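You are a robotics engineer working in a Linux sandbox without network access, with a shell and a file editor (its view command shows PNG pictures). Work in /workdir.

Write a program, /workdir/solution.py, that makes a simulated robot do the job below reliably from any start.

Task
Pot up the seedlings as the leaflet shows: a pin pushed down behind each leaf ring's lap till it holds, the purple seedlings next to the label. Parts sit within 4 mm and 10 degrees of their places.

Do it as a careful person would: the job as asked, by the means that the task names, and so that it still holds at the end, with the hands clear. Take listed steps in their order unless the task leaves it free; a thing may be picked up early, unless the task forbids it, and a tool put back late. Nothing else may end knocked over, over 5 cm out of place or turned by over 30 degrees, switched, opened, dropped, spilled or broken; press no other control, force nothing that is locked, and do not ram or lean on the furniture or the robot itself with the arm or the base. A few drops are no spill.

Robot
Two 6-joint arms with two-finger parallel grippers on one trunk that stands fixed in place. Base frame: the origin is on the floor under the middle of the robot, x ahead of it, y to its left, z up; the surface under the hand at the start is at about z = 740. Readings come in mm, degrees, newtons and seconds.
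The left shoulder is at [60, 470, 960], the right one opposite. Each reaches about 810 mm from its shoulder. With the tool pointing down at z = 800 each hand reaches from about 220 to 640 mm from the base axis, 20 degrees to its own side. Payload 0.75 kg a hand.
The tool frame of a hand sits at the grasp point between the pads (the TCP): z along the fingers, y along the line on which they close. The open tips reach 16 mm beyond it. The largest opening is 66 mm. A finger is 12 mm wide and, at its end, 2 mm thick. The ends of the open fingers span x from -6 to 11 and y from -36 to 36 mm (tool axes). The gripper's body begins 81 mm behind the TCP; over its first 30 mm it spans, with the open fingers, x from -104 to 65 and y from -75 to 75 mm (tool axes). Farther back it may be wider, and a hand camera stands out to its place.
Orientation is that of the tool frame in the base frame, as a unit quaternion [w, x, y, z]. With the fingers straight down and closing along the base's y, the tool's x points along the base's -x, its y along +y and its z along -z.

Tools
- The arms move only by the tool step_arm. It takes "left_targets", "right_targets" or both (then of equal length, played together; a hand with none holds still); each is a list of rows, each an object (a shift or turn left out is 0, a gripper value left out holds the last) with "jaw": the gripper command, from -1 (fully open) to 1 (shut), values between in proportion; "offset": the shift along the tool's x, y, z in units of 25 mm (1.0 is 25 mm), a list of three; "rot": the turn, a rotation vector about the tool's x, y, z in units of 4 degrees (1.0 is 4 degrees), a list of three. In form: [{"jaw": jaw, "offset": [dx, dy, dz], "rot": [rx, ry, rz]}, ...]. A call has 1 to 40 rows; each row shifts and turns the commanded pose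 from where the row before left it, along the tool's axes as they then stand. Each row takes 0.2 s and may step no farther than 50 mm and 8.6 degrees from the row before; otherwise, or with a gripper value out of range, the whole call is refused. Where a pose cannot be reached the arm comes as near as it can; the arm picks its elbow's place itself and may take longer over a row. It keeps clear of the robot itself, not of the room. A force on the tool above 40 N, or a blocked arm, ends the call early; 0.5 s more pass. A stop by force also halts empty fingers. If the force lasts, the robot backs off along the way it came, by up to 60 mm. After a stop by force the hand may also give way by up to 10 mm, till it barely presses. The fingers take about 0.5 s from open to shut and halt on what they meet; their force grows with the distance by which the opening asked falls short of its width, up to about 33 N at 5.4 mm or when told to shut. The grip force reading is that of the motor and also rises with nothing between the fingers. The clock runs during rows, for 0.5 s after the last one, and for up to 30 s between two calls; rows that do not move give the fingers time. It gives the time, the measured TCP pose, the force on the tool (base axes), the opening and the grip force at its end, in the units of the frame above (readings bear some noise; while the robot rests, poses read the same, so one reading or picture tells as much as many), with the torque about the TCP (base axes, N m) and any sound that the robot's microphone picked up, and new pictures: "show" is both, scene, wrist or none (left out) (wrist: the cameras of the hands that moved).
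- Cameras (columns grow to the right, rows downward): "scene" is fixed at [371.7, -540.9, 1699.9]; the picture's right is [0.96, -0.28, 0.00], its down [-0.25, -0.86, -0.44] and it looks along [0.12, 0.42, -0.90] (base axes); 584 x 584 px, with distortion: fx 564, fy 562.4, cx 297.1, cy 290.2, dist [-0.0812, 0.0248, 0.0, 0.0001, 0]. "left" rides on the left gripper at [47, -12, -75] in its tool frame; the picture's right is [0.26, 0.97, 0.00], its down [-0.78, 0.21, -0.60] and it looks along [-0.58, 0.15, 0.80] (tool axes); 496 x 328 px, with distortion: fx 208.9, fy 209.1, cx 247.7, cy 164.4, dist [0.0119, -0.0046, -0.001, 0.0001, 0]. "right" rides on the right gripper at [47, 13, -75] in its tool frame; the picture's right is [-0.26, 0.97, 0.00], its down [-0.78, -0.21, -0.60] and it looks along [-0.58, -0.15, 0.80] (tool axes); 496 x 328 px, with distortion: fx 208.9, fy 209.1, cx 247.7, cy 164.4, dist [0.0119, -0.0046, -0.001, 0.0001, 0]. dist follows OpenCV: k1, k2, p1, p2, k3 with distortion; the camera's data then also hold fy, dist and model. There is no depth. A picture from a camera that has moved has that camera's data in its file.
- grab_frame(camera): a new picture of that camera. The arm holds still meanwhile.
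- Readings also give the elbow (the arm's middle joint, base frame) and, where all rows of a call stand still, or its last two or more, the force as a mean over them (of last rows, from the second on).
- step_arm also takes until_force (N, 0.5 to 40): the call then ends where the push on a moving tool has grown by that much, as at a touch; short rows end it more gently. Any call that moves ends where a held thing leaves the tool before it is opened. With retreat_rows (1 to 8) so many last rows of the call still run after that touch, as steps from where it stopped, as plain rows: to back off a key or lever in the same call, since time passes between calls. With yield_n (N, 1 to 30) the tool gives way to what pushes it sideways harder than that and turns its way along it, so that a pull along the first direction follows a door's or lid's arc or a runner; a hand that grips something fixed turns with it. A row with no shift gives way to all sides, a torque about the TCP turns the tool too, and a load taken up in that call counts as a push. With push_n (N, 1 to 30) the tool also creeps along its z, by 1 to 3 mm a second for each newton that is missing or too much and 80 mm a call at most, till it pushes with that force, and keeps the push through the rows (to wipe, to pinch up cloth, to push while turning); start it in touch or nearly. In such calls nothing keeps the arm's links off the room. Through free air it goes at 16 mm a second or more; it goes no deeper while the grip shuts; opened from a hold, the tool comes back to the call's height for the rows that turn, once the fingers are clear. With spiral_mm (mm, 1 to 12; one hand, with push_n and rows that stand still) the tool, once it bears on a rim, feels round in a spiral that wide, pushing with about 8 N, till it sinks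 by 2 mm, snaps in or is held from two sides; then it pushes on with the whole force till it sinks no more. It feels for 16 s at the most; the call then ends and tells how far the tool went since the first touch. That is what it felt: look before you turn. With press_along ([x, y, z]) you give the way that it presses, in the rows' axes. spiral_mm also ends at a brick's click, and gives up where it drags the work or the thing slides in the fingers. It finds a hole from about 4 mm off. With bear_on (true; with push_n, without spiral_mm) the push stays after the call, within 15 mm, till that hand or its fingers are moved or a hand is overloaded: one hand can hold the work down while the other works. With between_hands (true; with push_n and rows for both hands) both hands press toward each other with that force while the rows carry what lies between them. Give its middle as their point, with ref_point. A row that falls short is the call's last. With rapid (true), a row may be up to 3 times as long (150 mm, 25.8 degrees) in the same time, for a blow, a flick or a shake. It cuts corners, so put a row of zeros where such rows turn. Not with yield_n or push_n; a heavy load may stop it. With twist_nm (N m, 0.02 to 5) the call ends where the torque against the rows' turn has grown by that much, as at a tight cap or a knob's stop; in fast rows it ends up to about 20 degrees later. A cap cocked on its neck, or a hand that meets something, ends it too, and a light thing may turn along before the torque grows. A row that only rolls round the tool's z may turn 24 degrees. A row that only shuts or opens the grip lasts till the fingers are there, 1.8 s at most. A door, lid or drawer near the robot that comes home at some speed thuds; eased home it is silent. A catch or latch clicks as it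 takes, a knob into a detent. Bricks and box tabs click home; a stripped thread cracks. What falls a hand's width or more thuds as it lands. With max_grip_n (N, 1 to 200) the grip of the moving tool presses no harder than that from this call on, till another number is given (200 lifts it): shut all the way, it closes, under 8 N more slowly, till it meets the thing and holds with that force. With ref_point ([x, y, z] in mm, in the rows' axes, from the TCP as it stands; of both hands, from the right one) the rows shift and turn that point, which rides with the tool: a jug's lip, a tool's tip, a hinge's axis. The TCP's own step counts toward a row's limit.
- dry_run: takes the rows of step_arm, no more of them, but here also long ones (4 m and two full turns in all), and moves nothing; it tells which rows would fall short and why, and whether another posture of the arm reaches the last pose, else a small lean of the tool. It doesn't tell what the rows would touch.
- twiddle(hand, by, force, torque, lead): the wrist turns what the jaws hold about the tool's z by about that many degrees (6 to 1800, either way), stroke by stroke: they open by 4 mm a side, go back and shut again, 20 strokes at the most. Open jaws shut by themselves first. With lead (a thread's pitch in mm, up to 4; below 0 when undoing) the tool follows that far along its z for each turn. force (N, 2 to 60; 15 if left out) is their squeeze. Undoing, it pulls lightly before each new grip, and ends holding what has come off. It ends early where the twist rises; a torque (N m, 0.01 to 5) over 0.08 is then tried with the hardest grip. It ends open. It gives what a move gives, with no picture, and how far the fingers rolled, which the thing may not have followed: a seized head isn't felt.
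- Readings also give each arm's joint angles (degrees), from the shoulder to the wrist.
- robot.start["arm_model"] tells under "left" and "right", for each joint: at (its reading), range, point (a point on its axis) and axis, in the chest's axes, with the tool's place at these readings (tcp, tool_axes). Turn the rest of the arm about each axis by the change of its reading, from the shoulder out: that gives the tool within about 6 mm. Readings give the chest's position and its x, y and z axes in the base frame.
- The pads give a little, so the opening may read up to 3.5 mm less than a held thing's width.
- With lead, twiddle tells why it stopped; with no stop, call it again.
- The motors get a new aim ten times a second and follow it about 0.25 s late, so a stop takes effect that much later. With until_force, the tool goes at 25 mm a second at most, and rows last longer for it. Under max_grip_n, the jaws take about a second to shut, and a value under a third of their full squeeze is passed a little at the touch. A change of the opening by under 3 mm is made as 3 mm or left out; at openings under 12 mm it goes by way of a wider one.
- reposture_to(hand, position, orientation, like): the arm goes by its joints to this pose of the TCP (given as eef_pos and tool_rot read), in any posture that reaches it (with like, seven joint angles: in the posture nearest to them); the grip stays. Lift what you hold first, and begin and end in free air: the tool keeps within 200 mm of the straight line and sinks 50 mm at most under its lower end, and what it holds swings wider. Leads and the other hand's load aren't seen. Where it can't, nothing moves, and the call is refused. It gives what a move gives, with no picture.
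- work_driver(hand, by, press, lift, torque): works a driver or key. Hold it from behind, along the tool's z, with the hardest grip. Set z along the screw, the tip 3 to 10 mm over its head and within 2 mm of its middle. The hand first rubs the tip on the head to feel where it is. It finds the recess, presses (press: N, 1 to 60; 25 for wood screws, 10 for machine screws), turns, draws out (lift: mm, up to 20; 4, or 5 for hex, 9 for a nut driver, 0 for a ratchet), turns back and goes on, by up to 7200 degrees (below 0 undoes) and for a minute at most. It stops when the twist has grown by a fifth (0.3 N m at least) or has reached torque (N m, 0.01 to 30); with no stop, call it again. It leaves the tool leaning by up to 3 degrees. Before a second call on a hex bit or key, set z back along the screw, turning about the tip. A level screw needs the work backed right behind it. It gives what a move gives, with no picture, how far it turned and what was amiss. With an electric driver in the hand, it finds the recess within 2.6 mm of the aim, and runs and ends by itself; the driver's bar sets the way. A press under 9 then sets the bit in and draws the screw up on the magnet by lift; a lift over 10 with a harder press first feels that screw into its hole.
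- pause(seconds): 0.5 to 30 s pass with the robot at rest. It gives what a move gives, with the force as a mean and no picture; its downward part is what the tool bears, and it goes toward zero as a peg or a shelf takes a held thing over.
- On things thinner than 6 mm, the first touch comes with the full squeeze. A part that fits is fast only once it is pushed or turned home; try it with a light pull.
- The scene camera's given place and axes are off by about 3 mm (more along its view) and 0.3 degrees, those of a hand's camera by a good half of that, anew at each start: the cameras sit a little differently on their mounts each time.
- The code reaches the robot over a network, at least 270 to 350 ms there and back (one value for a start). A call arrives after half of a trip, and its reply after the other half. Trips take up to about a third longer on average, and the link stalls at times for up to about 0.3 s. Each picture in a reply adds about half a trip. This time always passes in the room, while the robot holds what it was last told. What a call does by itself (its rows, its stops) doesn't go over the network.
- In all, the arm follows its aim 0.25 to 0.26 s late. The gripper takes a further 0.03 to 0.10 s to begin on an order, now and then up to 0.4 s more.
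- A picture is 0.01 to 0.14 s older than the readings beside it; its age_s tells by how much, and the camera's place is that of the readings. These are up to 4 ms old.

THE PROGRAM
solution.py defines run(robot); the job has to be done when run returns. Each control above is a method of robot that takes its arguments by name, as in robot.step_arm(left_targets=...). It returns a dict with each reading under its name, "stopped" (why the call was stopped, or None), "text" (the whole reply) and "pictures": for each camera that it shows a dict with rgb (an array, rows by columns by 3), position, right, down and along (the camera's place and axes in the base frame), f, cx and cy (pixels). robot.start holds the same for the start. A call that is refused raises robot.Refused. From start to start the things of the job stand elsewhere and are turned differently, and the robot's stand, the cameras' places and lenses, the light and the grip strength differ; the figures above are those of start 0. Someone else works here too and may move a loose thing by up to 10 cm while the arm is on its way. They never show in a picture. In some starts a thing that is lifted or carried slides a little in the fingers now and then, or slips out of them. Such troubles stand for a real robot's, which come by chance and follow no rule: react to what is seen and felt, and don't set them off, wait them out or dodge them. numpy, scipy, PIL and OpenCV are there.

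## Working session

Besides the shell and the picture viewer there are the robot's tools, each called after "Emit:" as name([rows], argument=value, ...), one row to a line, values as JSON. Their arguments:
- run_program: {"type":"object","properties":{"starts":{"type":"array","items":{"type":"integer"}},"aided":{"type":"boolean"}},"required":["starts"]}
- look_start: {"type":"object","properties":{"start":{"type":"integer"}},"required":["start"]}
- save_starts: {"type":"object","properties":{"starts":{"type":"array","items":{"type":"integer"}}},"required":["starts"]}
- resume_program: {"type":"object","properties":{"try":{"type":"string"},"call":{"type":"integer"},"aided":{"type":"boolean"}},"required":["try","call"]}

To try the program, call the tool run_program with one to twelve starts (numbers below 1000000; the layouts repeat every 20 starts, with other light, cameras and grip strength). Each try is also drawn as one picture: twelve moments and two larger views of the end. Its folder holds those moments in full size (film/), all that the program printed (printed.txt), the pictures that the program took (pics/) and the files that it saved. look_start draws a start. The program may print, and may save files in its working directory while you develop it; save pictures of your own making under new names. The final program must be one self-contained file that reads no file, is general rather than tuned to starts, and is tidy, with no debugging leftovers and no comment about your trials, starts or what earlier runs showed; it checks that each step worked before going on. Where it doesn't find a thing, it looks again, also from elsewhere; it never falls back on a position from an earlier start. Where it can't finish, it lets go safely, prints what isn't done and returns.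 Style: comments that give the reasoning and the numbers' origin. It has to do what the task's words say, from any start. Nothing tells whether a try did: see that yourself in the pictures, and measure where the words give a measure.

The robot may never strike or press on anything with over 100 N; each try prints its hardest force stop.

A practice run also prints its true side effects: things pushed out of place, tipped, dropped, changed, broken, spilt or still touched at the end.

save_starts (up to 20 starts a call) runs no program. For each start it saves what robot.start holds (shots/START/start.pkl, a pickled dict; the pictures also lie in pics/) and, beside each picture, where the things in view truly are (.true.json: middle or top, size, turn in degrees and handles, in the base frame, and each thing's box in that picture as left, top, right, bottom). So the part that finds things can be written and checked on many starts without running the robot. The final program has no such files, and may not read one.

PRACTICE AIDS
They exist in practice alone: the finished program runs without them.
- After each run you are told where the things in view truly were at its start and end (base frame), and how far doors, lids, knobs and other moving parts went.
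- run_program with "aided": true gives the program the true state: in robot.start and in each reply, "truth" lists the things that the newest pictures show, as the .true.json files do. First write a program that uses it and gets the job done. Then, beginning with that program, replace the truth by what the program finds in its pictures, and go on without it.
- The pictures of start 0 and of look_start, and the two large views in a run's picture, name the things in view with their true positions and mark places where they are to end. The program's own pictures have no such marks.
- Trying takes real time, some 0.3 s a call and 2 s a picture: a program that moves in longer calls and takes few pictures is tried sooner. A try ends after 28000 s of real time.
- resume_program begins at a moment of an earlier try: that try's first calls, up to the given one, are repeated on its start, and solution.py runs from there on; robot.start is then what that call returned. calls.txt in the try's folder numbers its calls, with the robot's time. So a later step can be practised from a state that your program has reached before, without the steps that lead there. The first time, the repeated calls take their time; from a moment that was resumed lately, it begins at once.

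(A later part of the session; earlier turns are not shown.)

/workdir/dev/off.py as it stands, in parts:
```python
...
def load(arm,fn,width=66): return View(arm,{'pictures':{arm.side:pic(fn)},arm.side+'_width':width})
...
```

Emit:
run_program(starts=[156,157,158,159,160,161,162,163,164,165])

```text
start 156: the program ran to its end; ended at 1628 s after 601 calls; force stops 0; side effects: none; picture: runs/116_start156/film.png
truly, at the start (base frame, mm): black potting tray middle [536.0, 40.0, 757.0], turned -103.0 degrees; rolled leaf ring middle [423.0, 410.0, 765.0], turned -77.0 degrees; green plug seedling middle [423.0, -177.0, 789.0], turned -137.0 degrees; rolled leaf ring middle [420.0, 334.0, 765.0], turned -132.0 degrees; green plug seedling middle [553.0, -241.0, 789.0], turned -86.0 degrees; rolled leaf ring middle [507.0, 405.0, 765.0], turned -32.0 degrees; green plug seedling middle [444.0, -328.0, 789.0], turned -86.0 degrees; rolled leaf ring middle [503.0, 329.0, 765.0], turned -87.0 degrees; purple plug seedling middle [548.0, -161.0, 789.0], turned -86.0 degrees; rolled leaf ring middle [589.0, 405.0, 765.0], turned -112.0 degrees; purple plug seedling middle [439.0, -248.0, 789.0], turned -86.0 degrees; rolled leaf ring middle [586.0, 325.0, 765.0], turned -57.0 degrees; purple plug seedling middle [559.0, -321.0, 789.0], turned -86.0 degrees; yellow row label middle [643.0, -215.0, 789.0], turned -86.0 degrees; parts board middle [523.0, -243.0, 754.0], turned -86.0 degrees
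truly, at the end (base frame, mm): black potting tray middle [482.0, 112.0, 757.0], turned -178.0 degrees; rolled leaf ring middle [550.0, 161.0, 771.0], turned -180.0 degrees; green plug seedling middle [552.0, 159.0, 795.0], turned -180.0 degrees; rolled leaf ring middle [480.0, 160.0, 771.0], turned -176.0 degrees; green plug seedling middle [410.0, 155.0, 795.0], turned -178.0 degrees; rolled leaf ring middle [482.0, 90.0, 771.0], turned -175.0 degrees; green plug seedling middle [481.0, 157.0, 795.0], turned -177.0 degrees; rolled leaf ring middle [412.0, 88.0, 771.0], turned -179.0 degrees; purple plug seedling middle [482.0, 89.0, 795.0], turned -178.0 degrees; rolled leaf ring middle [552.0, 92.0, 771.0], turned -179.0 degrees; purple plug seedling middle [551.0, 90.0, 795.0], turned -179.0 degrees; rolled leaf ring middle [411.0, 157.0, 771.0], turned -175.0 degrees; purple plug seedling middle [412.0, 87.0, 795.0], turned -175.0 degrees; yellow row label middle [484.0, 35.0, 795.0], turned 1.0 degrees; palm rib pin middle [549.0, 179.0, 787.0], turned -151.0 degrees; parts board middle [539.0, 336.0, 786.0], turned -92.0 degrees
pin 6: the pin has missed the gap behind the lap
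All six seedlings are potted up, and the label is in.

start 157: the program ran to its end; ended at 1694 s after 659 calls; force stops 0; side effects: none; picture: runs/116_start157/film.png
truly, at the start (base frame, mm): black potting tray middle [440.0, 36.0, 757.0], turned -89.0 degrees; rolled leaf ring middle [309.0, 425.0, 765.0], turned -72.0 degrees; green plug seedling middle [346.0, -155.0, 789.0], turned -97.0 degrees; rolled leaf ring middle [314.0, 350.0, 765.0], turned -127.0 degrees; green plug seedling middle [450.0, -249.0, 789.0], turned -97.0 degrees; rolled leaf ring middle [393.0, 429.0, 765.0], turned -27.0 degrees; green plug seedling middle [326.0, -314.0, 789.0], turned -97.0 degrees; rolled leaf ring middle [396.0, 353.0, 765.0], turned -82.0 degrees; purple plug seedling middle [460.0, -170.0, 789.0], turned -97.0 degrees; rolled leaf ring middle [474.0, 437.0, 765.0], turned -107.0 degrees; purple plug seedling middle [336.0, -235.0, 789.0], turned -97.0 degrees; rolled leaf ring middle [479.0, 357.0, 765.0], turned -52.0 degrees; purple plug seedling middle [440.0, -328.0, 789.0], turned -97.0 degrees; yellow row label middle [543.0, -240.0, 789.0], turned -97.0 degrees; palm rib pin middle [321.0, 271.0, 768.0], turned -177.0 degrees; parts board middle [420.0, -245.0, 754.0], turned -97.0 degrees
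truly, at the end (base frame, mm): black potting tray middle [375.0, 64.0, 757.0], turned -179.0 degrees; rolled leaf ring middle [373.0, 110.0, 771.0], turned -180.0 degrees; green plug seedling middle [444.0, 110.0, 795.0], turned -178.0 degrees; rolled leaf ring middle [444.0, 112.0, 771.0], turned -179.0 degrees; green plug seedling middle [304.0, 106.0, 795.0], turned -177.0 degrees; rolled leaf ring middle [445.0, 42.0, 771.0], turned 178.0 degrees; green plug seedling middle [373.0, 108.0, 795.0], turned -177.0 degrees; purple plug seedling middle [375.0, 39.0, 795.0], turned -178.0 degrees; rolled leaf ring middle [375.0, 41.0, 771.0], turned -179.0 degrees; purple plug seedling middle [445.0, 40.0, 795.0], turned -179.0 degrees; rolled leaf ring middle [304.0, 109.0, 771.0], turned -179.0 degrees; purple plug seedling middle [305.0, 38.0, 795.0], turned -180.0 degrees; yellow row label middle [377.0, -10.0, 795.0], turned 1.0 degrees; palm rib pin middle [374.0, 60.0, 786.0], turned -138.0 degrees; palm rib pin middle [446.0, 60.0, 786.0], turned -141.0 degrees; palm rib pin middle [443.0, 130.0, 786.0], turned -151.0 degrees
ring 2: the ring is no longer where it was
ring 5: the ring is no longer in the hand
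All six seedlings are potted up, and the label is in.

start 158: the program ran to its end; ended at 1612 s after 599 calls; force stops 0; side effects: none; picture: runs/116_start158/film.png
truly, at the start (base frame, mm): black potting tray middle [425.0, 86.0, 757.0], turned -109.0 degrees; rolled leaf ring middle [318.0, 469.0, 765.0], turned -67.0 degrees; green plug seedling middle [334.0, -134.0, 789.0], turned -86.0 degrees; rolled leaf ring middle [328.0, 394.0, 765.0], turned -122.0 degrees; green plug seedling middle [454.0, -206.0, 789.0], turned -86.0 degrees; rolled leaf ring middle [401.0, 479.0, 765.0], turned -22.0 degrees; green plug seedling middle [345.0, -293.0, 789.0], turned -86.0 degrees; rolled leaf ring middle [410.0, 403.0, 765.0], turned -77.0 degrees; purple plug seedling middle [449.0, -126.0, 789.0], turned -86.0 degrees; rolled leaf ring middle [494.0, 494.0, 765.0], turned -117.0 degrees; purple plug seedling middle [339.0, -214.0, 789.0], turned -86.0 degrees; rolled leaf ring middle [493.0, 414.0, 765.0], turned -47.0 degrees; purple plug seedling middle [459.0, -286.0, 789.0], turned -86.0 degrees; yellow row label middle [543.0, -180.0, 789.0], turned -86.0 degrees; parts board middle [424.0, -208.0, 754.0], turned -86.0 degrees
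truly, at the end (base frame, mm): black potting tray middle [387.0, 72.0, 757.0], turned -178.0 degrees; rolled leaf ring middle [454.0, 123.0, 771.0], turned -175.0 degrees; green plug seedling middle [455.0, 120.0, 795.0], turned -178.0 degrees; rolled leaf ring middle [385.0, 120.0, 771.0], turned -178.0 degrees; green plug seedling middle [315.0, 115.0, 795.0], turned -177.0 degrees; rolled leaf ring middle [387.0, 51.0, 771.0], turned -177.0 degrees; green plug seedling middle [386.0, 118.0, 795.0], turned -177.0 degrees; rolled leaf ring middle [317.0, 48.0, 771.0], turned -178.0 degrees; purple plug seedling middle [387.0, 49.0, 795.0], turned -178.0 degrees; rolled leaf ring middle [315.0, 117.0, 771.0], turned -174.0 degrees; purple plug seedling middle [457.0, 51.0, 795.0], turned -176.0 degrees; rolled leaf ring middle [457.0, 54.0, 771.0], turned -178.0 degrees; purple plug seedling middle [317.0, 46.0, 795.0], turned -178.0 degrees; yellow row label middle [390.0, -1.0, 795.0], turned 2.0 degrees; palm rib pin middle [386.0, 69.0, 787.0], turned -140.0 degrees; palm rib pin middle [456.0, 72.0, 786.0], turned -141.0 degrees
ring 2: the ring is no longer in the hand
All six seedlings are potted up, and the label is in.

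start 159: the program ran to its end; ended at 1626 s after 601 calls; force stops 0; side effects: none; picture: runs/116_start159/film.png
truly, at the start (base frame, mm): black potting tray middle [455.0, 57.0, 757.0], turned -96.0 degrees; rolled leaf ring middle [310.0, 404.0, 765.0], turned -75.0 degrees; green plug seedling middle [332.0, -169.0, 789.0], turned 108.0 degrees; rolled leaf ring middle [307.0, 335.0, 765.0], turned 91.0 degrees; green plug seedling middle [459.0, -248.0, 789.0], turned -90.0 degrees; rolled leaf ring middle [394.0, 403.0, 765.0], turned -30.0 degrees; green plug seedling middle [345.0, -329.0, 789.0], turned -90.0 degrees; rolled leaf ring middle [393.0, 327.0, 765.0], turned -85.0 degrees; purple plug seedling middle [459.0, -168.0, 789.0], turned -90.0 degrees; rolled leaf ring middle [476.0, 406.0, 765.0], turned -110.0 degrees; purple plug seedling middle [344.0, -249.0, 789.0], turned -90.0 degrees; rolled leaf ring middle [476.0, 325.0, 765.0], turned -55.0 degrees; purple plug seedling middle [460.0, -328.0, 789.0], turned -90.0 degrees; yellow row label middle [550.0, -228.0, 789.0], turned -90.0 degrees; palm rib pin middle [313.0, 249.0, 768.0], turned -180.0 degrees; palm rib pin middle [357.0, 249.0, 768.0], turned -180.0 degrees
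truly, at the end (base frame, mm): black potting tray middle [378.0, 64.0, 757.0], turned -179.0 degrees; rolled leaf ring middle [446.0, 113.0, 771.0], turned -178.0 degrees; green plug seedling middle [446.0, 112.0, 795.0], turned -178.0 degrees; rolled leaf ring middle [376.0, 111.0, 771.0], turned -179.0 degrees; green plug seedling middle [308.0, 107.0, 795.0], turned -178.0 degrees; rolled leaf ring middle [378.0, 40.0, 771.0], turned -179.0 degrees; green plug seedling middle [378.0, 108.0, 795.0], turned -177.0 degrees; rolled leaf ring middle [309.0, 39.0, 771.0], turned -178.0 degrees; purple plug seedling middle [380.0, 37.0, 795.0], turned -179.0 degrees; rolled leaf ring middle [308.0, 110.0, 771.0], turned -177.0 degrees; purple plug seedling middle [448.0, 40.0, 795.0], turned -179.0 degrees; rolled leaf ring middle [448.0, 42.0, 771.0], turned -179.0 degrees; purple plug seedling middle [309.0, 37.0, 795.0], turned -179.0 degrees; yellow row label middle [379.0, -10.0, 795.0], turned 2.0 degrees; palm rib pin middle [377.0, 58.0, 786.0], turned -135.0 degrees; palm rib pin middle [447.0, 60.0, 786.0], turned -145.0 degrees
All six seedlings are potted up, and the label is in.

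start 160: the program ran to its end; ended at 1613 s after 488 calls; force stops 0; side effects: none; picture: runs/116_start160/film.png
truly, at the start (base frame, mm): black potting tray middle [503.0, -23.0, 757.0], turned -97.0 degrees; rolled leaf ring middle [374.0, 390.0, 765.0], turned -78.0 degrees; green plug seedling middle [385.0, -238.0, 789.0], turned -86.0 degrees; rolled leaf ring middle [370.0, 314.0, 765.0], turned -133.0 degrees; green plug seedling middle [505.0, -309.0, 789.0], turned -86.0 degrees; rolled leaf ring middle [458.0, 384.0, 765.0], turned -33.0 degrees; green plug seedling middle [397.0, -397.0, 789.0], turned -86.0 degrees; rolled leaf ring middle [452.0, 308.0, 765.0], turned -88.0 degrees; purple plug seedling middle [499.0, -229.0, 789.0], turned -86.0 degrees; rolled leaf ring middle [539.0, 382.0, 765.0], turned -113.0 degrees; purple plug seedling middle [391.0, -318.0, 789.0], turned -86.0 degrees; rolled leaf ring middle [535.0, 302.0, 765.0], turned -58.0 degrees; purple plug seedling middle [516.0, -405.0, 789.0], turned 121.0 degrees; yellow row label middle [594.0, -282.0, 789.0], turned -86.0 degrees; parts board middle [475.0, -311.0, 754.0], turned -86.0 degrees; seed cloth middle [676.0, -501.0, 764.0], its own corners [[577.0, -481.0, 754.0], [651.0, -509.0, 741.0], [769.0, -518.0, 741.0], [669.0, -460.0, 778.0]], 14% lying open
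truly, at the end (base frame, mm): black potting tray middle [430.0, 81.0, 757.0], turned -178.0 degrees; rolled leaf ring middle [498.0, 130.0, 771.0], turned -178.0 degrees; green plug seedling middle [385.0, -238.0, 789.0], turned -86.0 degrees; rolled leaf ring middle [428.0, 129.0, 771.0], turned -179.0 degrees; green plug seedling middle [505.0, -309.0, 789.0], turned -86.0 degrees; rolled leaf ring middle [425.0, 458.0, 758.0], turned -93.0 degrees; green plug seedling middle [397.0, -397.0, 789.0], turned -86.0 degrees; rolled leaf ring middle [360.0, 57.0, 771.0], turned -175.0 degrees; purple plug seedling middle [499.0, -229.0, 789.0], turned -86.0 degrees; rolled leaf ring middle [358.0, 127.0, 771.0], turned -178.0 degrees; purple plug seedling middle [391.0, -318.0, 789.0], turned -86.0 degrees; rolled leaf ring middle [500.0, 62.0, 771.0], turned -179.0 degrees; purple plug seedling middle [516.0, -405.0, 789.0], turned 121.0 degrees; yellow row label middle [594.0, -282.0, 789.0], turned -86.0 degrees; palm rib pin middle [455.0, 231.0, 768.0], turned -174.0 degrees; palm rib pin middle [498.0, 228.0, 768.0], turned -174.0 degrees
pin 2: the pin has gone down outside the lap
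pin 2: the ring sits 14.7 mm and 7 degrees off
ring 2: the ring is no longer where it was
ring 2: no ring is seen
ring 2: no ring is seen
ring 2: no ring is seen
ring 2: no ring is seen
ring 2: the ring is no longer where it was
ring 2: no ring is seen
ring 2: no ring is seen
Giving up: no ring is seen
Not done: ring 2, pin 2, pin 3, pin 4, pin 5, pin 6, seedling 1, seedling 2, seedling 3, seedling 4, seedling 5, seedling 6, label 1, last look 1

start 161: the program ran to its end; ended at 1498 s after 563 calls; force stops 0; side effects: none; picture: runs/116_start161/film.png
truly, at the start (base frame, mm): black potting tray middle [475.0, 46.0, 757.0], turned -79.0 degrees; rolled leaf ring middle [313.0, 424.0, 765.0], turned -78.0 degrees; green plug seedling middle [352.0, -185.0, 789.0], turned -90.0 degrees; rolled leaf ring middle [309.0, 349.0, 765.0], turned -133.0 degrees; green plug seedling middle [468.0, -264.0, 789.0], turned -90.0 degrees; rolled leaf ring middle [397.0, 418.0, 765.0], turned -33.0 degrees; green plug seedling middle [354.0, -345.0, 789.0], turned -90.0 degrees; rolled leaf ring middle [391.0, 342.0, 765.0], turned -88.0 degrees; purple plug seedling middle [467.0, -184.0, 789.0], turned -90.0 degrees; rolled leaf ring middle [479.0, 417.0, 765.0], turned -113.0 degrees; purple plug seedling middle [353.0, -265.0, 789.0], turned -90.0 degrees; rolled leaf ring middle [475.0, 337.0, 765.0], turned -58.0 degrees; purple plug seedling middle [469.0, -344.0, 789.0], turned -90.0 degrees; yellow row label middle [559.0, -243.0, 789.0], turned -90.0 degrees; palm rib pin middle [308.0, 269.0, 768.0], turned 177.0 degrees; palm rib pin middle [352.0, 267.0, 768.0], turned 177.0 degrees
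truly, at the end (base frame, mm): black potting tray middle [384.0, 78.0, 757.0], turned -179.0 degrees; rolled leaf ring middle [452.0, 127.0, 771.0], turned -177.0 degrees; green plug seedling middle [453.0, 124.0, 795.0], turned -178.0 degrees; rolled leaf ring middle [383.0, 125.0, 771.0], turned 180.0 degrees; green plug seedling middle [313.0, 122.0, 795.0], turned -178.0 degrees; rolled leaf ring middle [454.0, 57.0, 771.0], turned 174.0 degrees; green plug seedling middle [383.0, 123.0, 795.0], turned -174.0 degrees; rolled leaf ring middle [314.0, 55.0, 771.0], turned -180.0 degrees; purple plug seedling middle [315.0, 52.0, 795.0], turned -178.0 degrees; rolled leaf ring middle [312.0, 124.0, 771.0], turned -179.0 degrees; purple plug seedling middle [455.0, 55.0, 795.0], turned -177.0 degrees; rolled leaf ring middle [383.0, 56.0, 771.0], turned 179.0 degrees; purple plug seedling middle [385.0, 54.0, 795.0], turned -178.0 degrees; yellow row label middle [385.0, 5.0, 795.0], turned 1.0 degrees; palm rib pin middle [384.0, 74.0, 786.0], turned -140.0 degrees; palm rib pin middle [451.0, 145.0, 786.0], turned -150.0 degrees
All six seedlings are potted up, and the label is in.

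start 162: the program ran to its end; ended at 1535 s after 562 calls; force stops 0; side effects: none; picture: runs/116_start162/film.png
truly, at the start (base frame, mm): black potting tray middle [452.0, 42.0, 757.0], turned -115.0 degrees; rolled leaf ring middle [317.0, 441.0, 765.0], turned -75.0 degrees; green plug seedling middle [349.0, -185.0, 789.0], turned -88.0 degrees; rolled leaf ring middle [318.0, 366.0, 765.0], turned -130.0 degrees; green plug seedling middle [466.0, -261.0, 789.0], turned -88.0 degrees; rolled leaf ring middle [401.0, 440.0, 765.0], turned -30.0 degrees; green plug seedling middle [339.0, -335.0, 789.0], turned 109.0 degrees; rolled leaf ring middle [400.0, 364.0, 765.0], turned -85.0 degrees; purple plug seedling middle [464.0, -181.0, 789.0], turned -88.0 degrees; rolled leaf ring middle [483.0, 443.0, 765.0], turned -110.0 degrees; purple plug seedling middle [351.0, -265.0, 789.0], turned -88.0 degrees; rolled leaf ring middle [484.0, 362.0, 765.0], turned -55.0 degrees; purple plug seedling middle [469.0, -341.0, 789.0], turned -88.0 degrees; yellow row label middle [557.0, -239.0, 789.0], turned -88.0 degrees; palm rib pin middle [320.0, 287.0, 768.0], turned 180.0 degrees; palm rib pin middle [364.0, 287.0, 768.0], turned 180.0 degrees
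truly, at the end (base frame, mm): black potting tray middle [388.0, 70.0, 757.0], turned -179.0 degrees; rolled leaf ring middle [458.0, 120.0, 771.0], turned -179.0 degrees; green plug seedling middle [388.0, 116.0, 795.0], turned -178.0 degrees; rolled leaf ring middle [387.0, 118.0, 771.0], turned -174.0 degrees; green plug seedling middle [316.0, 113.0, 795.0], turned -179.0 degrees; rolled leaf ring middle [459.0, 49.0, 771.0], turned -180.0 degrees; green plug seedling middle [457.0, 117.0, 795.0], turned -178.0 degrees; rolled leaf ring middle [318.0, 46.0, 771.0], turned -180.0 degrees; purple plug seedling middle [389.0, 44.0, 795.0], turned -177.0 degrees; rolled leaf ring middle [316.0, 116.0, 771.0], turned -177.0 degrees; purple plug seedling middle [319.0, 42.0, 795.0], turned -178.0 degrees; rolled leaf ring middle [388.0, 47.0, 771.0], turned -177.0 degrees; purple plug seedling middle [459.0, 45.0, 795.0], turned -179.0 degrees; yellow row label middle [389.0, -4.0, 795.0], turned 1.0 degrees; palm rib pin middle [387.0, 65.0, 786.0], turned -139.0 degrees; palm rib pin middle [459.0, 67.0, 786.0], turned -141.0 degrees
pin 6: the ring sits 1.5 mm and 11 degrees off
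All six seedlings are potted up, and the label is in.

start 163: the program ran to its end; ended at 1517 s after 580 calls; force stops 0; side effects: none; picture: runs/116_start163/film.png
truly, at the start (base frame, mm): black potting tray middle [438.0, 24.0, 757.0], turned -89.0 degrees; rolled leaf ring middle [322.0, 385.0, 765.0], turned -80.0 degrees; green plug seedling middle [345.0, -215.0, 789.0], turned -90.0 degrees; rolled leaf ring middle [316.0, 309.0, 765.0], turned -135.0 degrees; green plug seedling middle [460.0, -295.0, 789.0], turned -90.0 degrees; rolled leaf ring middle [406.0, 376.0, 765.0], turned -35.0 degrees; green plug seedling middle [345.0, -375.0, 789.0], turned -90.0 degrees; rolled leaf ring middle [398.0, 300.0, 765.0], turned -90.0 degrees; purple plug seedling middle [460.0, -215.0, 789.0], turned -90.0 degrees; rolled leaf ring middle [487.0, 372.0, 765.0], turned -115.0 degrees; purple plug seedling middle [351.0, -280.0, 789.0], turned 151.0 degrees; rolled leaf ring middle [481.0, 291.0, 765.0], turned -60.0 degrees; purple plug seedling middle [460.0, -375.0, 789.0], turned -90.0 degrees; yellow row label middle [551.0, -275.0, 789.0], turned -90.0 degrees; parts board middle [430.0, -295.0, 754.0], turned -90.0 degrees; seed cloth middle [626.0, -501.0, 764.0], its own corners [[527.0, -481.0, 754.0], [601.0, -509.0, 741.0], [719.0, -518.0, 741.0], [619.0, -460.0, 778.0]], 14% lying open
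truly, at the end (base frame, mm): black potting tray middle [378.0, 61.0, 757.0], turned -180.0 degrees; rolled leaf ring middle [448.0, 108.0, 771.0], turned -180.0 degrees; green plug seedling middle [378.0, 106.0, 795.0], turned -179.0 degrees; rolled leaf ring middle [378.0, 108.0, 771.0], turned 180.0 degrees; green plug seedling middle [308.0, 105.0, 795.0], turned 180.0 degrees; rolled leaf ring middle [378.0, 38.0, 771.0], turned -177.0 degrees; green plug seedling middle [449.0, 104.0, 795.0], turned -179.0 degrees; rolled leaf ring middle [309.0, 38.0, 771.0], turned -178.0 degrees; purple plug seedling middle [449.0, 36.0, 795.0], turned -179.0 degrees; rolled leaf ring middle [308.0, 108.0, 771.0], turned -177.0 degrees; purple plug seedling middle [310.0, 35.0, 795.0], turned -178.0 degrees; rolled leaf ring middle [448.0, 38.0, 771.0], turned -178.0 degrees; purple plug seedling middle [378.0, 36.0, 795.0], turned -180.0 degrees; yellow row label middle [381.0, -14.0, 795.0], turned 0.0 degrees; palm rib pin middle [377.0, 56.0, 786.0], turned -136.0 degrees; palm rib pin middle [447.0, 56.0, 786.0], turned -143.0 degrees
All six seedlings are potted up, and the label is in.

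start 164: the program ran to its end; ended at 1592 s after 616 calls; force stops 0; side effects: none; picture: runs/116_start164/film.png
truly, at the start (base frame, mm): black potting tray middle [436.0, 53.0, 757.0], turned -99.0 degrees; rolled leaf ring middle [341.0, 435.0, 765.0], turned -80.0 degrees; green plug seedling middle [316.0, -167.0, 789.0], turned -86.0 degrees; rolled leaf ring middle [334.0, 360.0, 765.0], turned -135.0 degrees; green plug seedling middle [436.0, -239.0, 789.0], turned -86.0 degrees; rolled leaf ring middle [425.0, 426.0, 765.0], turned -35.0 degrees; green plug seedling middle [327.0, -326.0, 789.0], turned -86.0 degrees; rolled leaf ring middle [416.0, 350.0, 765.0], turned -90.0 degrees; purple plug seedling middle [431.0, -159.0, 789.0], turned -86.0 degrees; rolled leaf ring middle [506.0, 421.0, 765.0], turned -115.0 degrees; purple plug seedling middle [321.0, -247.0, 789.0], turned -86.0 degrees; rolled leaf ring middle [499.0, 341.0, 765.0], turned -60.0 degrees; purple plug seedling middle [441.0, -336.0, 789.0], turned 143.0 degrees; yellow row label middle [525.0, -213.0, 789.0], turned -86.0 degrees; palm rib pin middle [329.0, 281.0, 768.0], turned 175.0 degrees; parts board middle [406.0, -241.0, 754.0], turned -86.0 degrees
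truly, at the end (base frame, mm): black potting tray middle [384.0, 68.0, 757.0], turned -179.0 degrees; rolled leaf ring middle [314.0, 115.0, 771.0], turned -179.0 degrees; green plug seedling middle [454.0, 113.0, 795.0], turned -178.0 degrees; rolled leaf ring middle [454.0, 116.0, 771.0], turned -176.0 degrees; green plug seedling middle [314.0, 112.0, 795.0], turned -178.0 degrees; rolled leaf ring middle [385.0, 45.0, 771.0], turned -178.0 degrees; green plug seedling middle [384.0, 113.0, 795.0], turned 180.0 degrees; rolled leaf ring middle [314.0, 45.0, 771.0], turned -177.0 degrees; purple plug seedling middle [385.0, 43.0, 795.0], turned -179.0 degrees; rolled leaf ring middle [385.0, 115.0, 771.0], turned 180.0 degrees; purple plug seedling middle [455.0, 44.0, 795.0], turned -178.0 degrees; rolled leaf ring middle [454.0, 47.0, 771.0], turned -176.0 degrees; purple plug seedling middle [315.0, 43.0, 795.0], turned -179.0 degrees; yellow row label middle [386.0, -6.0, 795.0], turned 1.0 degrees; palm rib pin middle [384.0, 63.0, 786.0], turned -138.0 degrees; palm rib pin middle [453.0, 65.0, 786.0], turned -140.0 degrees
All six seedlings are potted up, and the label is in.

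start 165: the program ran to its end; ended at 1493 s after 569 calls; force stops 0; side effects: none; picture: runs/116_start165/film.png
truly, at the start (base frame, mm): black potting tray middle [521.0, 111.0, 757.0], turned -88.0 degrees; rolled leaf ring middle [385.0, 466.0, 765.0], turned -75.0 degrees; green plug seedling middle [413.0, -126.0, 789.0], turned -97.0 degrees; rolled leaf ring middle [385.0, 391.0, 765.0], turned -130.0 degrees; green plug seedling middle [518.0, -218.0, 789.0], turned -97.0 degrees; rolled leaf ring middle [469.0, 464.0, 765.0], turned -30.0 degrees; green plug seedling middle [395.0, -303.0, 789.0], turned 26.0 degrees; rolled leaf ring middle [467.0, 388.0, 765.0], turned -85.0 degrees; purple plug seedling middle [527.0, -139.0, 789.0], turned -97.0 degrees; rolled leaf ring middle [551.0, 467.0, 765.0], turned -110.0 degrees; purple plug seedling middle [404.0, -205.0, 789.0], turned -97.0 degrees; rolled leaf ring middle [551.0, 387.0, 765.0], turned -55.0 degrees; purple plug seedling middle [509.0, -298.0, 789.0], turned -97.0 degrees; yellow row label middle [611.0, -209.0, 789.0], turned -97.0 degrees; palm rib pin middle [387.0, 312.0, 768.0], turned 180.0 degrees; palm rib pin middle [431.0, 311.0, 768.0], turned 180.0 degrees
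truly, at the end (base frame, mm): black potting tray middle [435.0, 114.0, 757.0], turned -180.0 degrees; rolled leaf ring middle [504.0, 161.0, 771.0], turned -180.0 degrees; green plug seedling middle [434.0, 159.0, 795.0], turned -178.0 degrees; rolled leaf ring middle [434.0, 162.0, 771.0], turned -178.0 degrees; green plug seedling middle [365.0, 159.0, 795.0], turned -179.0 degrees; rolled leaf ring middle [435.0, 92.0, 771.0], turned -179.0 degrees; green plug seedling middle [505.0, 159.0, 795.0], turned -179.0 degrees; rolled leaf ring middle [365.0, 90.0, 771.0], turned -176.0 degrees; purple plug seedling middle [505.0, 90.0, 795.0], turned -178.0 degrees; rolled leaf ring middle [364.0, 160.0, 771.0], turned -179.0 degrees; purple plug seedling middle [365.0, 88.0, 795.0], turned -179.0 degrees; rolled leaf ring middle [505.0, 92.0, 771.0], turned -180.0 degrees; purple plug seedling middle [435.0, 89.0, 795.0], turned -179.0 degrees; yellow row label middle [435.0, 37.0, 795.0], turned 0.0 degrees; palm rib pin middle [434.0, 110.0, 786.0], turned -153.0 degrees; palm rib pin middle [505.0, 110.0, 786.0], turned -156.0 degrees
All six seedlings are potted up, and the label is in.
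```

```bash
cd /workdir && cat src/s*.py | cmp - solution.py && cmp solution.py runs/116_start160/solution.py && echo same && wc solution.py && ls runs/116_start160 runs/116_start160/film && cat runs/116_start160/printed.txt | tail -40 && ls runs/116_start160/pics | wc -l
```

```text
same
  2205  15055 116601 solution.py
runs/116_start160:
calls.txt
film
film.png
pics
printed.txt
solution.py

runs/116_start160/film:
00_0s.png
01_49s.png
02_112s.png
03_165s.png
04_257s.png
05_364s.png
06_564s.png
07_785s.png
08_982s.png
09_1157s.png
10_1434s.png
11_1613s.png
pin 2: the pin has gone down outside the lap
pin 2: the ring sits 14.7 mm and 7 degrees off
ring 2: the ring is no longer where it was
ring 2: no ring is seen
ring 2: no ring is seen
ring 2: no ring is seen
ring 2: no ring is seen
ring 2: the ring is no longer where it was
ring 2: no ring is seen
ring 2: no ring is seen
Giving up: no ring is seen
Not done: ring 2, pin 2, pin 3, pin 4, pin 5, pin 6, seedling 1, seedling 2, seedling 3, seedling 4, seedling 5, seedling 6, label 1, last look 1
482
```

```bash
cd /workdir && for d in runs/116_start*; do echo "== $d"; tail -12 $d/printed.txt; done; cat dev/pics.py
```

```text
== runs/116_start156
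pin 6: the pin has missed the gap behind the lap
All six seedlings are potted up, and the label is in.
== runs/116_start157
ring 2: the ring is no longer where it was
ring 5: the ring is no longer in the hand
All six seedlings are potted up, and the label is in.
== runs/116_start158
ring 2: the ring is no longer in the hand
All six seedlings are potted up, and the label is in.
== runs/116_start159
All six seedlings are potted up, and the label is in.
== runs/116_start160
pin 2: the pin has gone down outside the lap
pin 2: the ring sits 14.7 mm and 7 degrees off
ring 2: the ring is no longer where it was
ring 2: no ring is seen
ring 2: no ring is seen
ring 2: no ring is seen
ring 2: no ring is seen
ring 2: the ring is no longer where it was
ring 2: no ring is seen
ring 2: no ring is seen
Giving up: no ring is seen
Not done: ring 2, pin 2, pin 3, pin 4, pin 5, pin 6, seedling 1, seedling 2, seedling 3, seedling 4, seedling 5, seedling 6, label 1, last look 1
== runs/116_start161
All six seedlings are potted up, and the label is in.
== runs/116_start162
pin 6: the ring sits 1.5 mm and 11 degrees off
All six seedlings are potted up, and the label is in.
== runs/116_start163
All six seedlings are potted up, and the label is in.
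== runs/116_start164
All six seedlings are potted up, and the label is in.
== runs/116_start165
All six seedlings are potted up, and the label is in.
import sys,glob,cv2,json,numpy as np
run,a,b=sys.argv[1],int(sys.argv[2]),int(sys.argv[3]);sc=float(sys.argv[4]) if len(sys.argv)>4 else 0.66;cols=int(sys.argv[5]) if len(sys.argv)>5 else 4
ims=[]
for f in sorted(glob.glob(f'/workdir/runs/{run}/pics/*.png')):
    n=int(f.split('/')[-1][:3])
    if a<=n<=b:
        im=cv2.resize(cv2.imread(f),None,fx=sc,fy=sc,interpolation=cv2.INTER_AREA if sc<1 else cv2.INTER_CUBIC);j=json.load(open(f[:-3]+'json'))
        cv2.putText(im,f"{n} {np.round(j['position']).astype(int)}",(3,14),0,.45,(0,255,255));ims.append(im)
while len(ims)%cols: ims.append(np.zeros_like(ims[0]))
cv2.imwrite('/workdir/tmp/a.png',np.vstack([np.hstack(ims[i:i+cols]) for i in range(0,len(ims),cols)]));print(len(ims))
```

View /workdir/runs/116_start160/film.png

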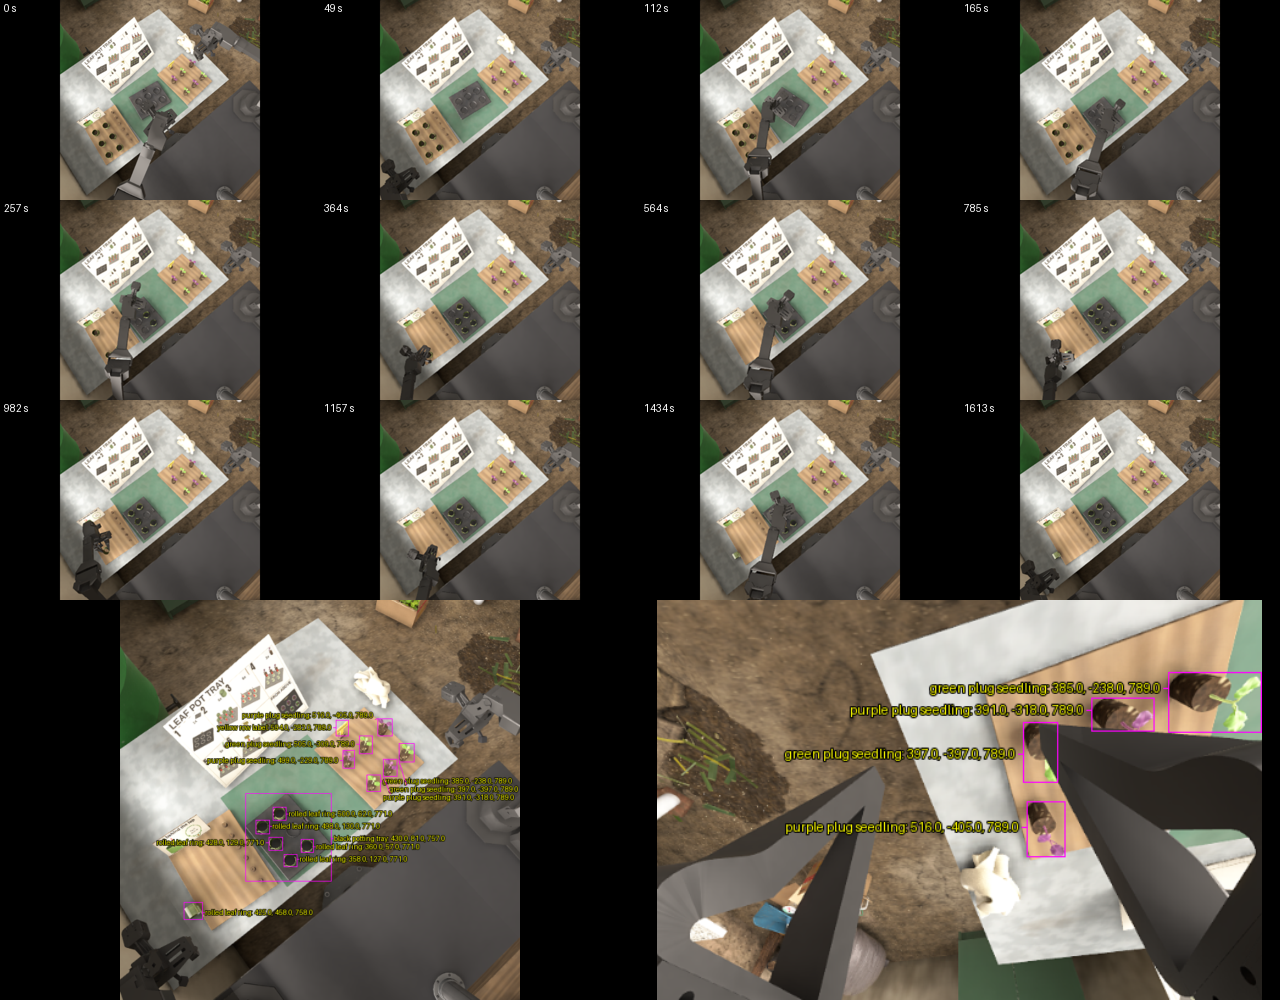

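View /workdir/runs/116_start162/film.png

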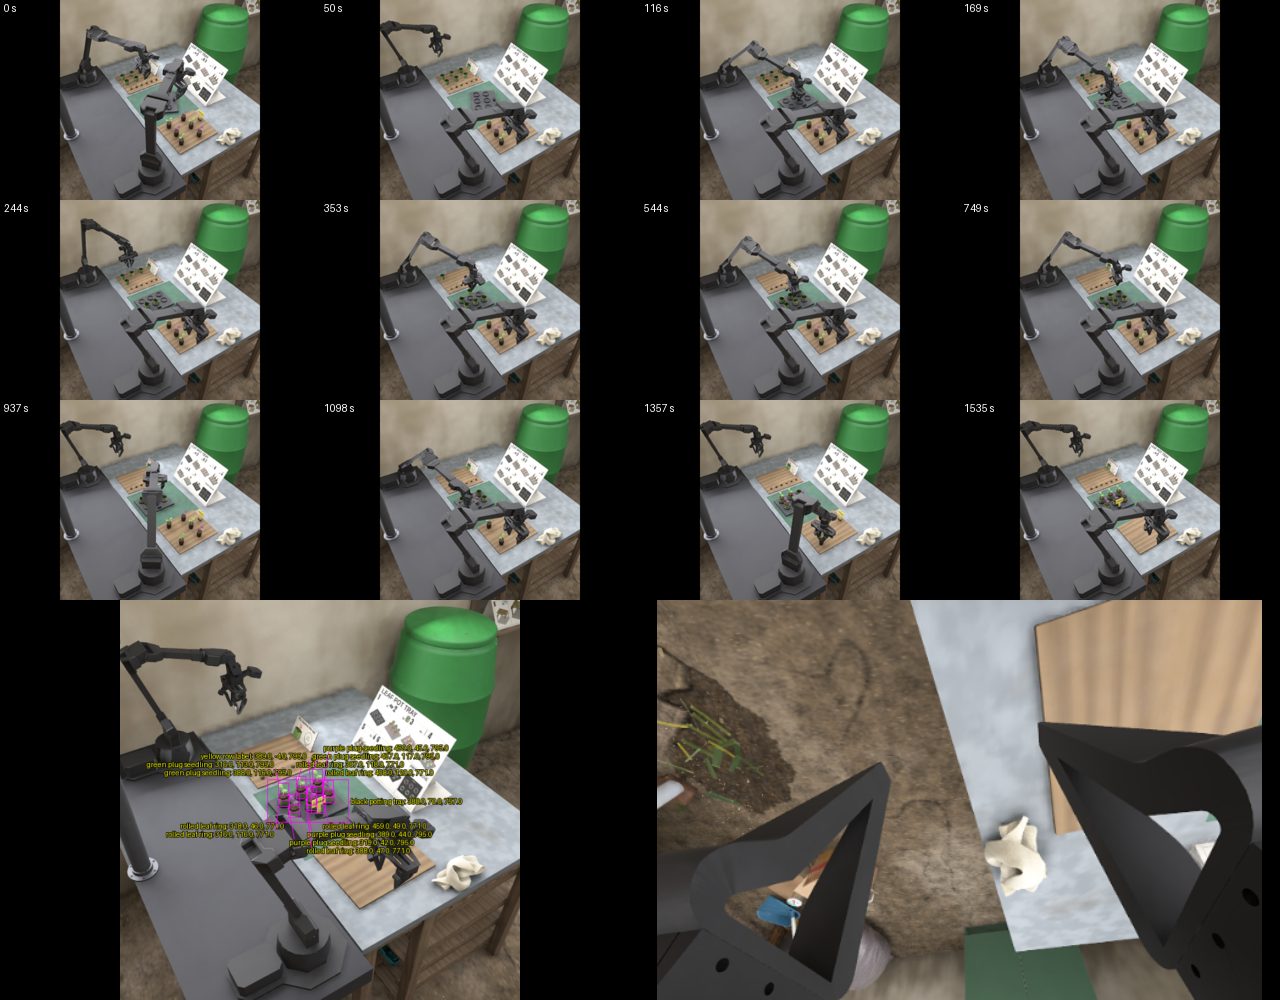

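```bash
cd /workdir && grep -n -i -E "open\(|pickle|truth|imwrite|np\.save|start [0-9]|trial|earlier run|debug" solution.py | head -20; grep -n "print(" solution.py; grep -n "no longer in the hand\|no longer where it was" solution.py
```

```text
2179:                print(f"{name} {socket + 1}: {trouble}")
2198:        print(f"Giving up: {trouble}")
2203:            print(f"The {arm.side} hand is not clear: {trouble}")
2205:    print(f"Not done: {undone}" if undone else "All six seedlings are potted up, and the label is in.")
1825:                raise Trouble(f"the {part.NAME} is no longer where it was")
1866:                raise Trouble(f"the {goal.NAME} is no longer in the hand")
```

```bash
cd /workdir && python3 - <<'E'
import glob,json
fs=sorted(glob.glob('runs/116_start160/pics/*.json'),key=lambda f:int(f.split('/')[-1].split('_')[0]))
print(json.load(open(fs[100])).keys())
for f in fs[130:420:3]:
    j=json.load(open(f));print(f.split('/')[-1],[round(x) for x in j['position']],end=' | ')
E
wc -l runs/116_start160/calls.txt; sed -n 1,3p runs/116_start160/calls.txt | cut -c1-200
```

```text
dict_keys(['position', 'right', 'down', 'along', 'f', 'cx', 'cy', 'fy', 'dist', 'model', 'age_s'])
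391_left.json [413, 372, 1008] | 394_left.json [289, 298, 1005] | 398_left.json [433, 107, 1006] | 401_left.json [316, 20, 1004] | 404_left.json [446, 406, 1026] | 407_left.json [271, 343, 945] | 426_left.json [485, 448, 947] | 429_left.json [440, 280, 946] | 444_left.json [343, 472, 945] | 460_left.json [427, 361, 916] | 463_left.json [304, 332, 944] | 466_left.json [417, 114, 948] | 470_left.json [353, 83, 1010] | 473_left.json [420, 288, 1005] | 476_left.json [428, 198, 1005] | 479_left.json [307, 118, 1004] | 482_left.json [445, 352, 1025] | 485_left.json [371, 74, 948] | 489_left.json [379, 340, 1005] | 492_left.json [279, 382, 1006] | 495_left.json [301, 209, 1006] | 498_left.json [402, 58, 1002] | 501_left.json [445, 301, 1027] | 504_left.json [416, 114, 948] | 508_left.json [353, 81, 1010] | 511_left.json [386, 99, 948] | 514_left.json [428, 153, 1011] | 517_left.json [416, 372, 1007] | 520_left.json [289, 300, 1003] | 523_left.json [436, 107, 1007] | 527_left.json [314, 22, 1006] | 530_left.json [444, 403, 1025] | 533_left.json [372, 73, 946] | 536_left.json [522, 398, 1005] | 539_left.json [279, 381, 1005] | 542_left.json [297, 212, 1004] | 546_left.json [403, 60, 1010] | 488 runs/116_start160/calls.txt
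1 2.3 s reposture_to
2 4.2 s reposture_to
3 9.6 s step_arm
```

```bash
cd /workdir && python3 - <<'E'
import cv2,numpy as np,glob
fs=sorted(glob.glob('runs/116_start160/film/*.png'))[6:]
ims=[]
for f in fs:
    im=cv2.imread(f);h,w=im.shape[:2]
    c=im[int(.42*h):int(.92*h),0:int(.55*w)]
    c=cv2.resize(c,(520,473),interpolation=cv2.INTER_CUBIC);cv2.putText(c,f.split('/')[-1],(3,16),0,.6,(0,255,255));ims.append(c)
cv2.imwrite('tmp/b.png',np.vstack([np.hstack(ims[:3]),np.hstack(ims[3:])]))
E
```

```text
(no output)
```

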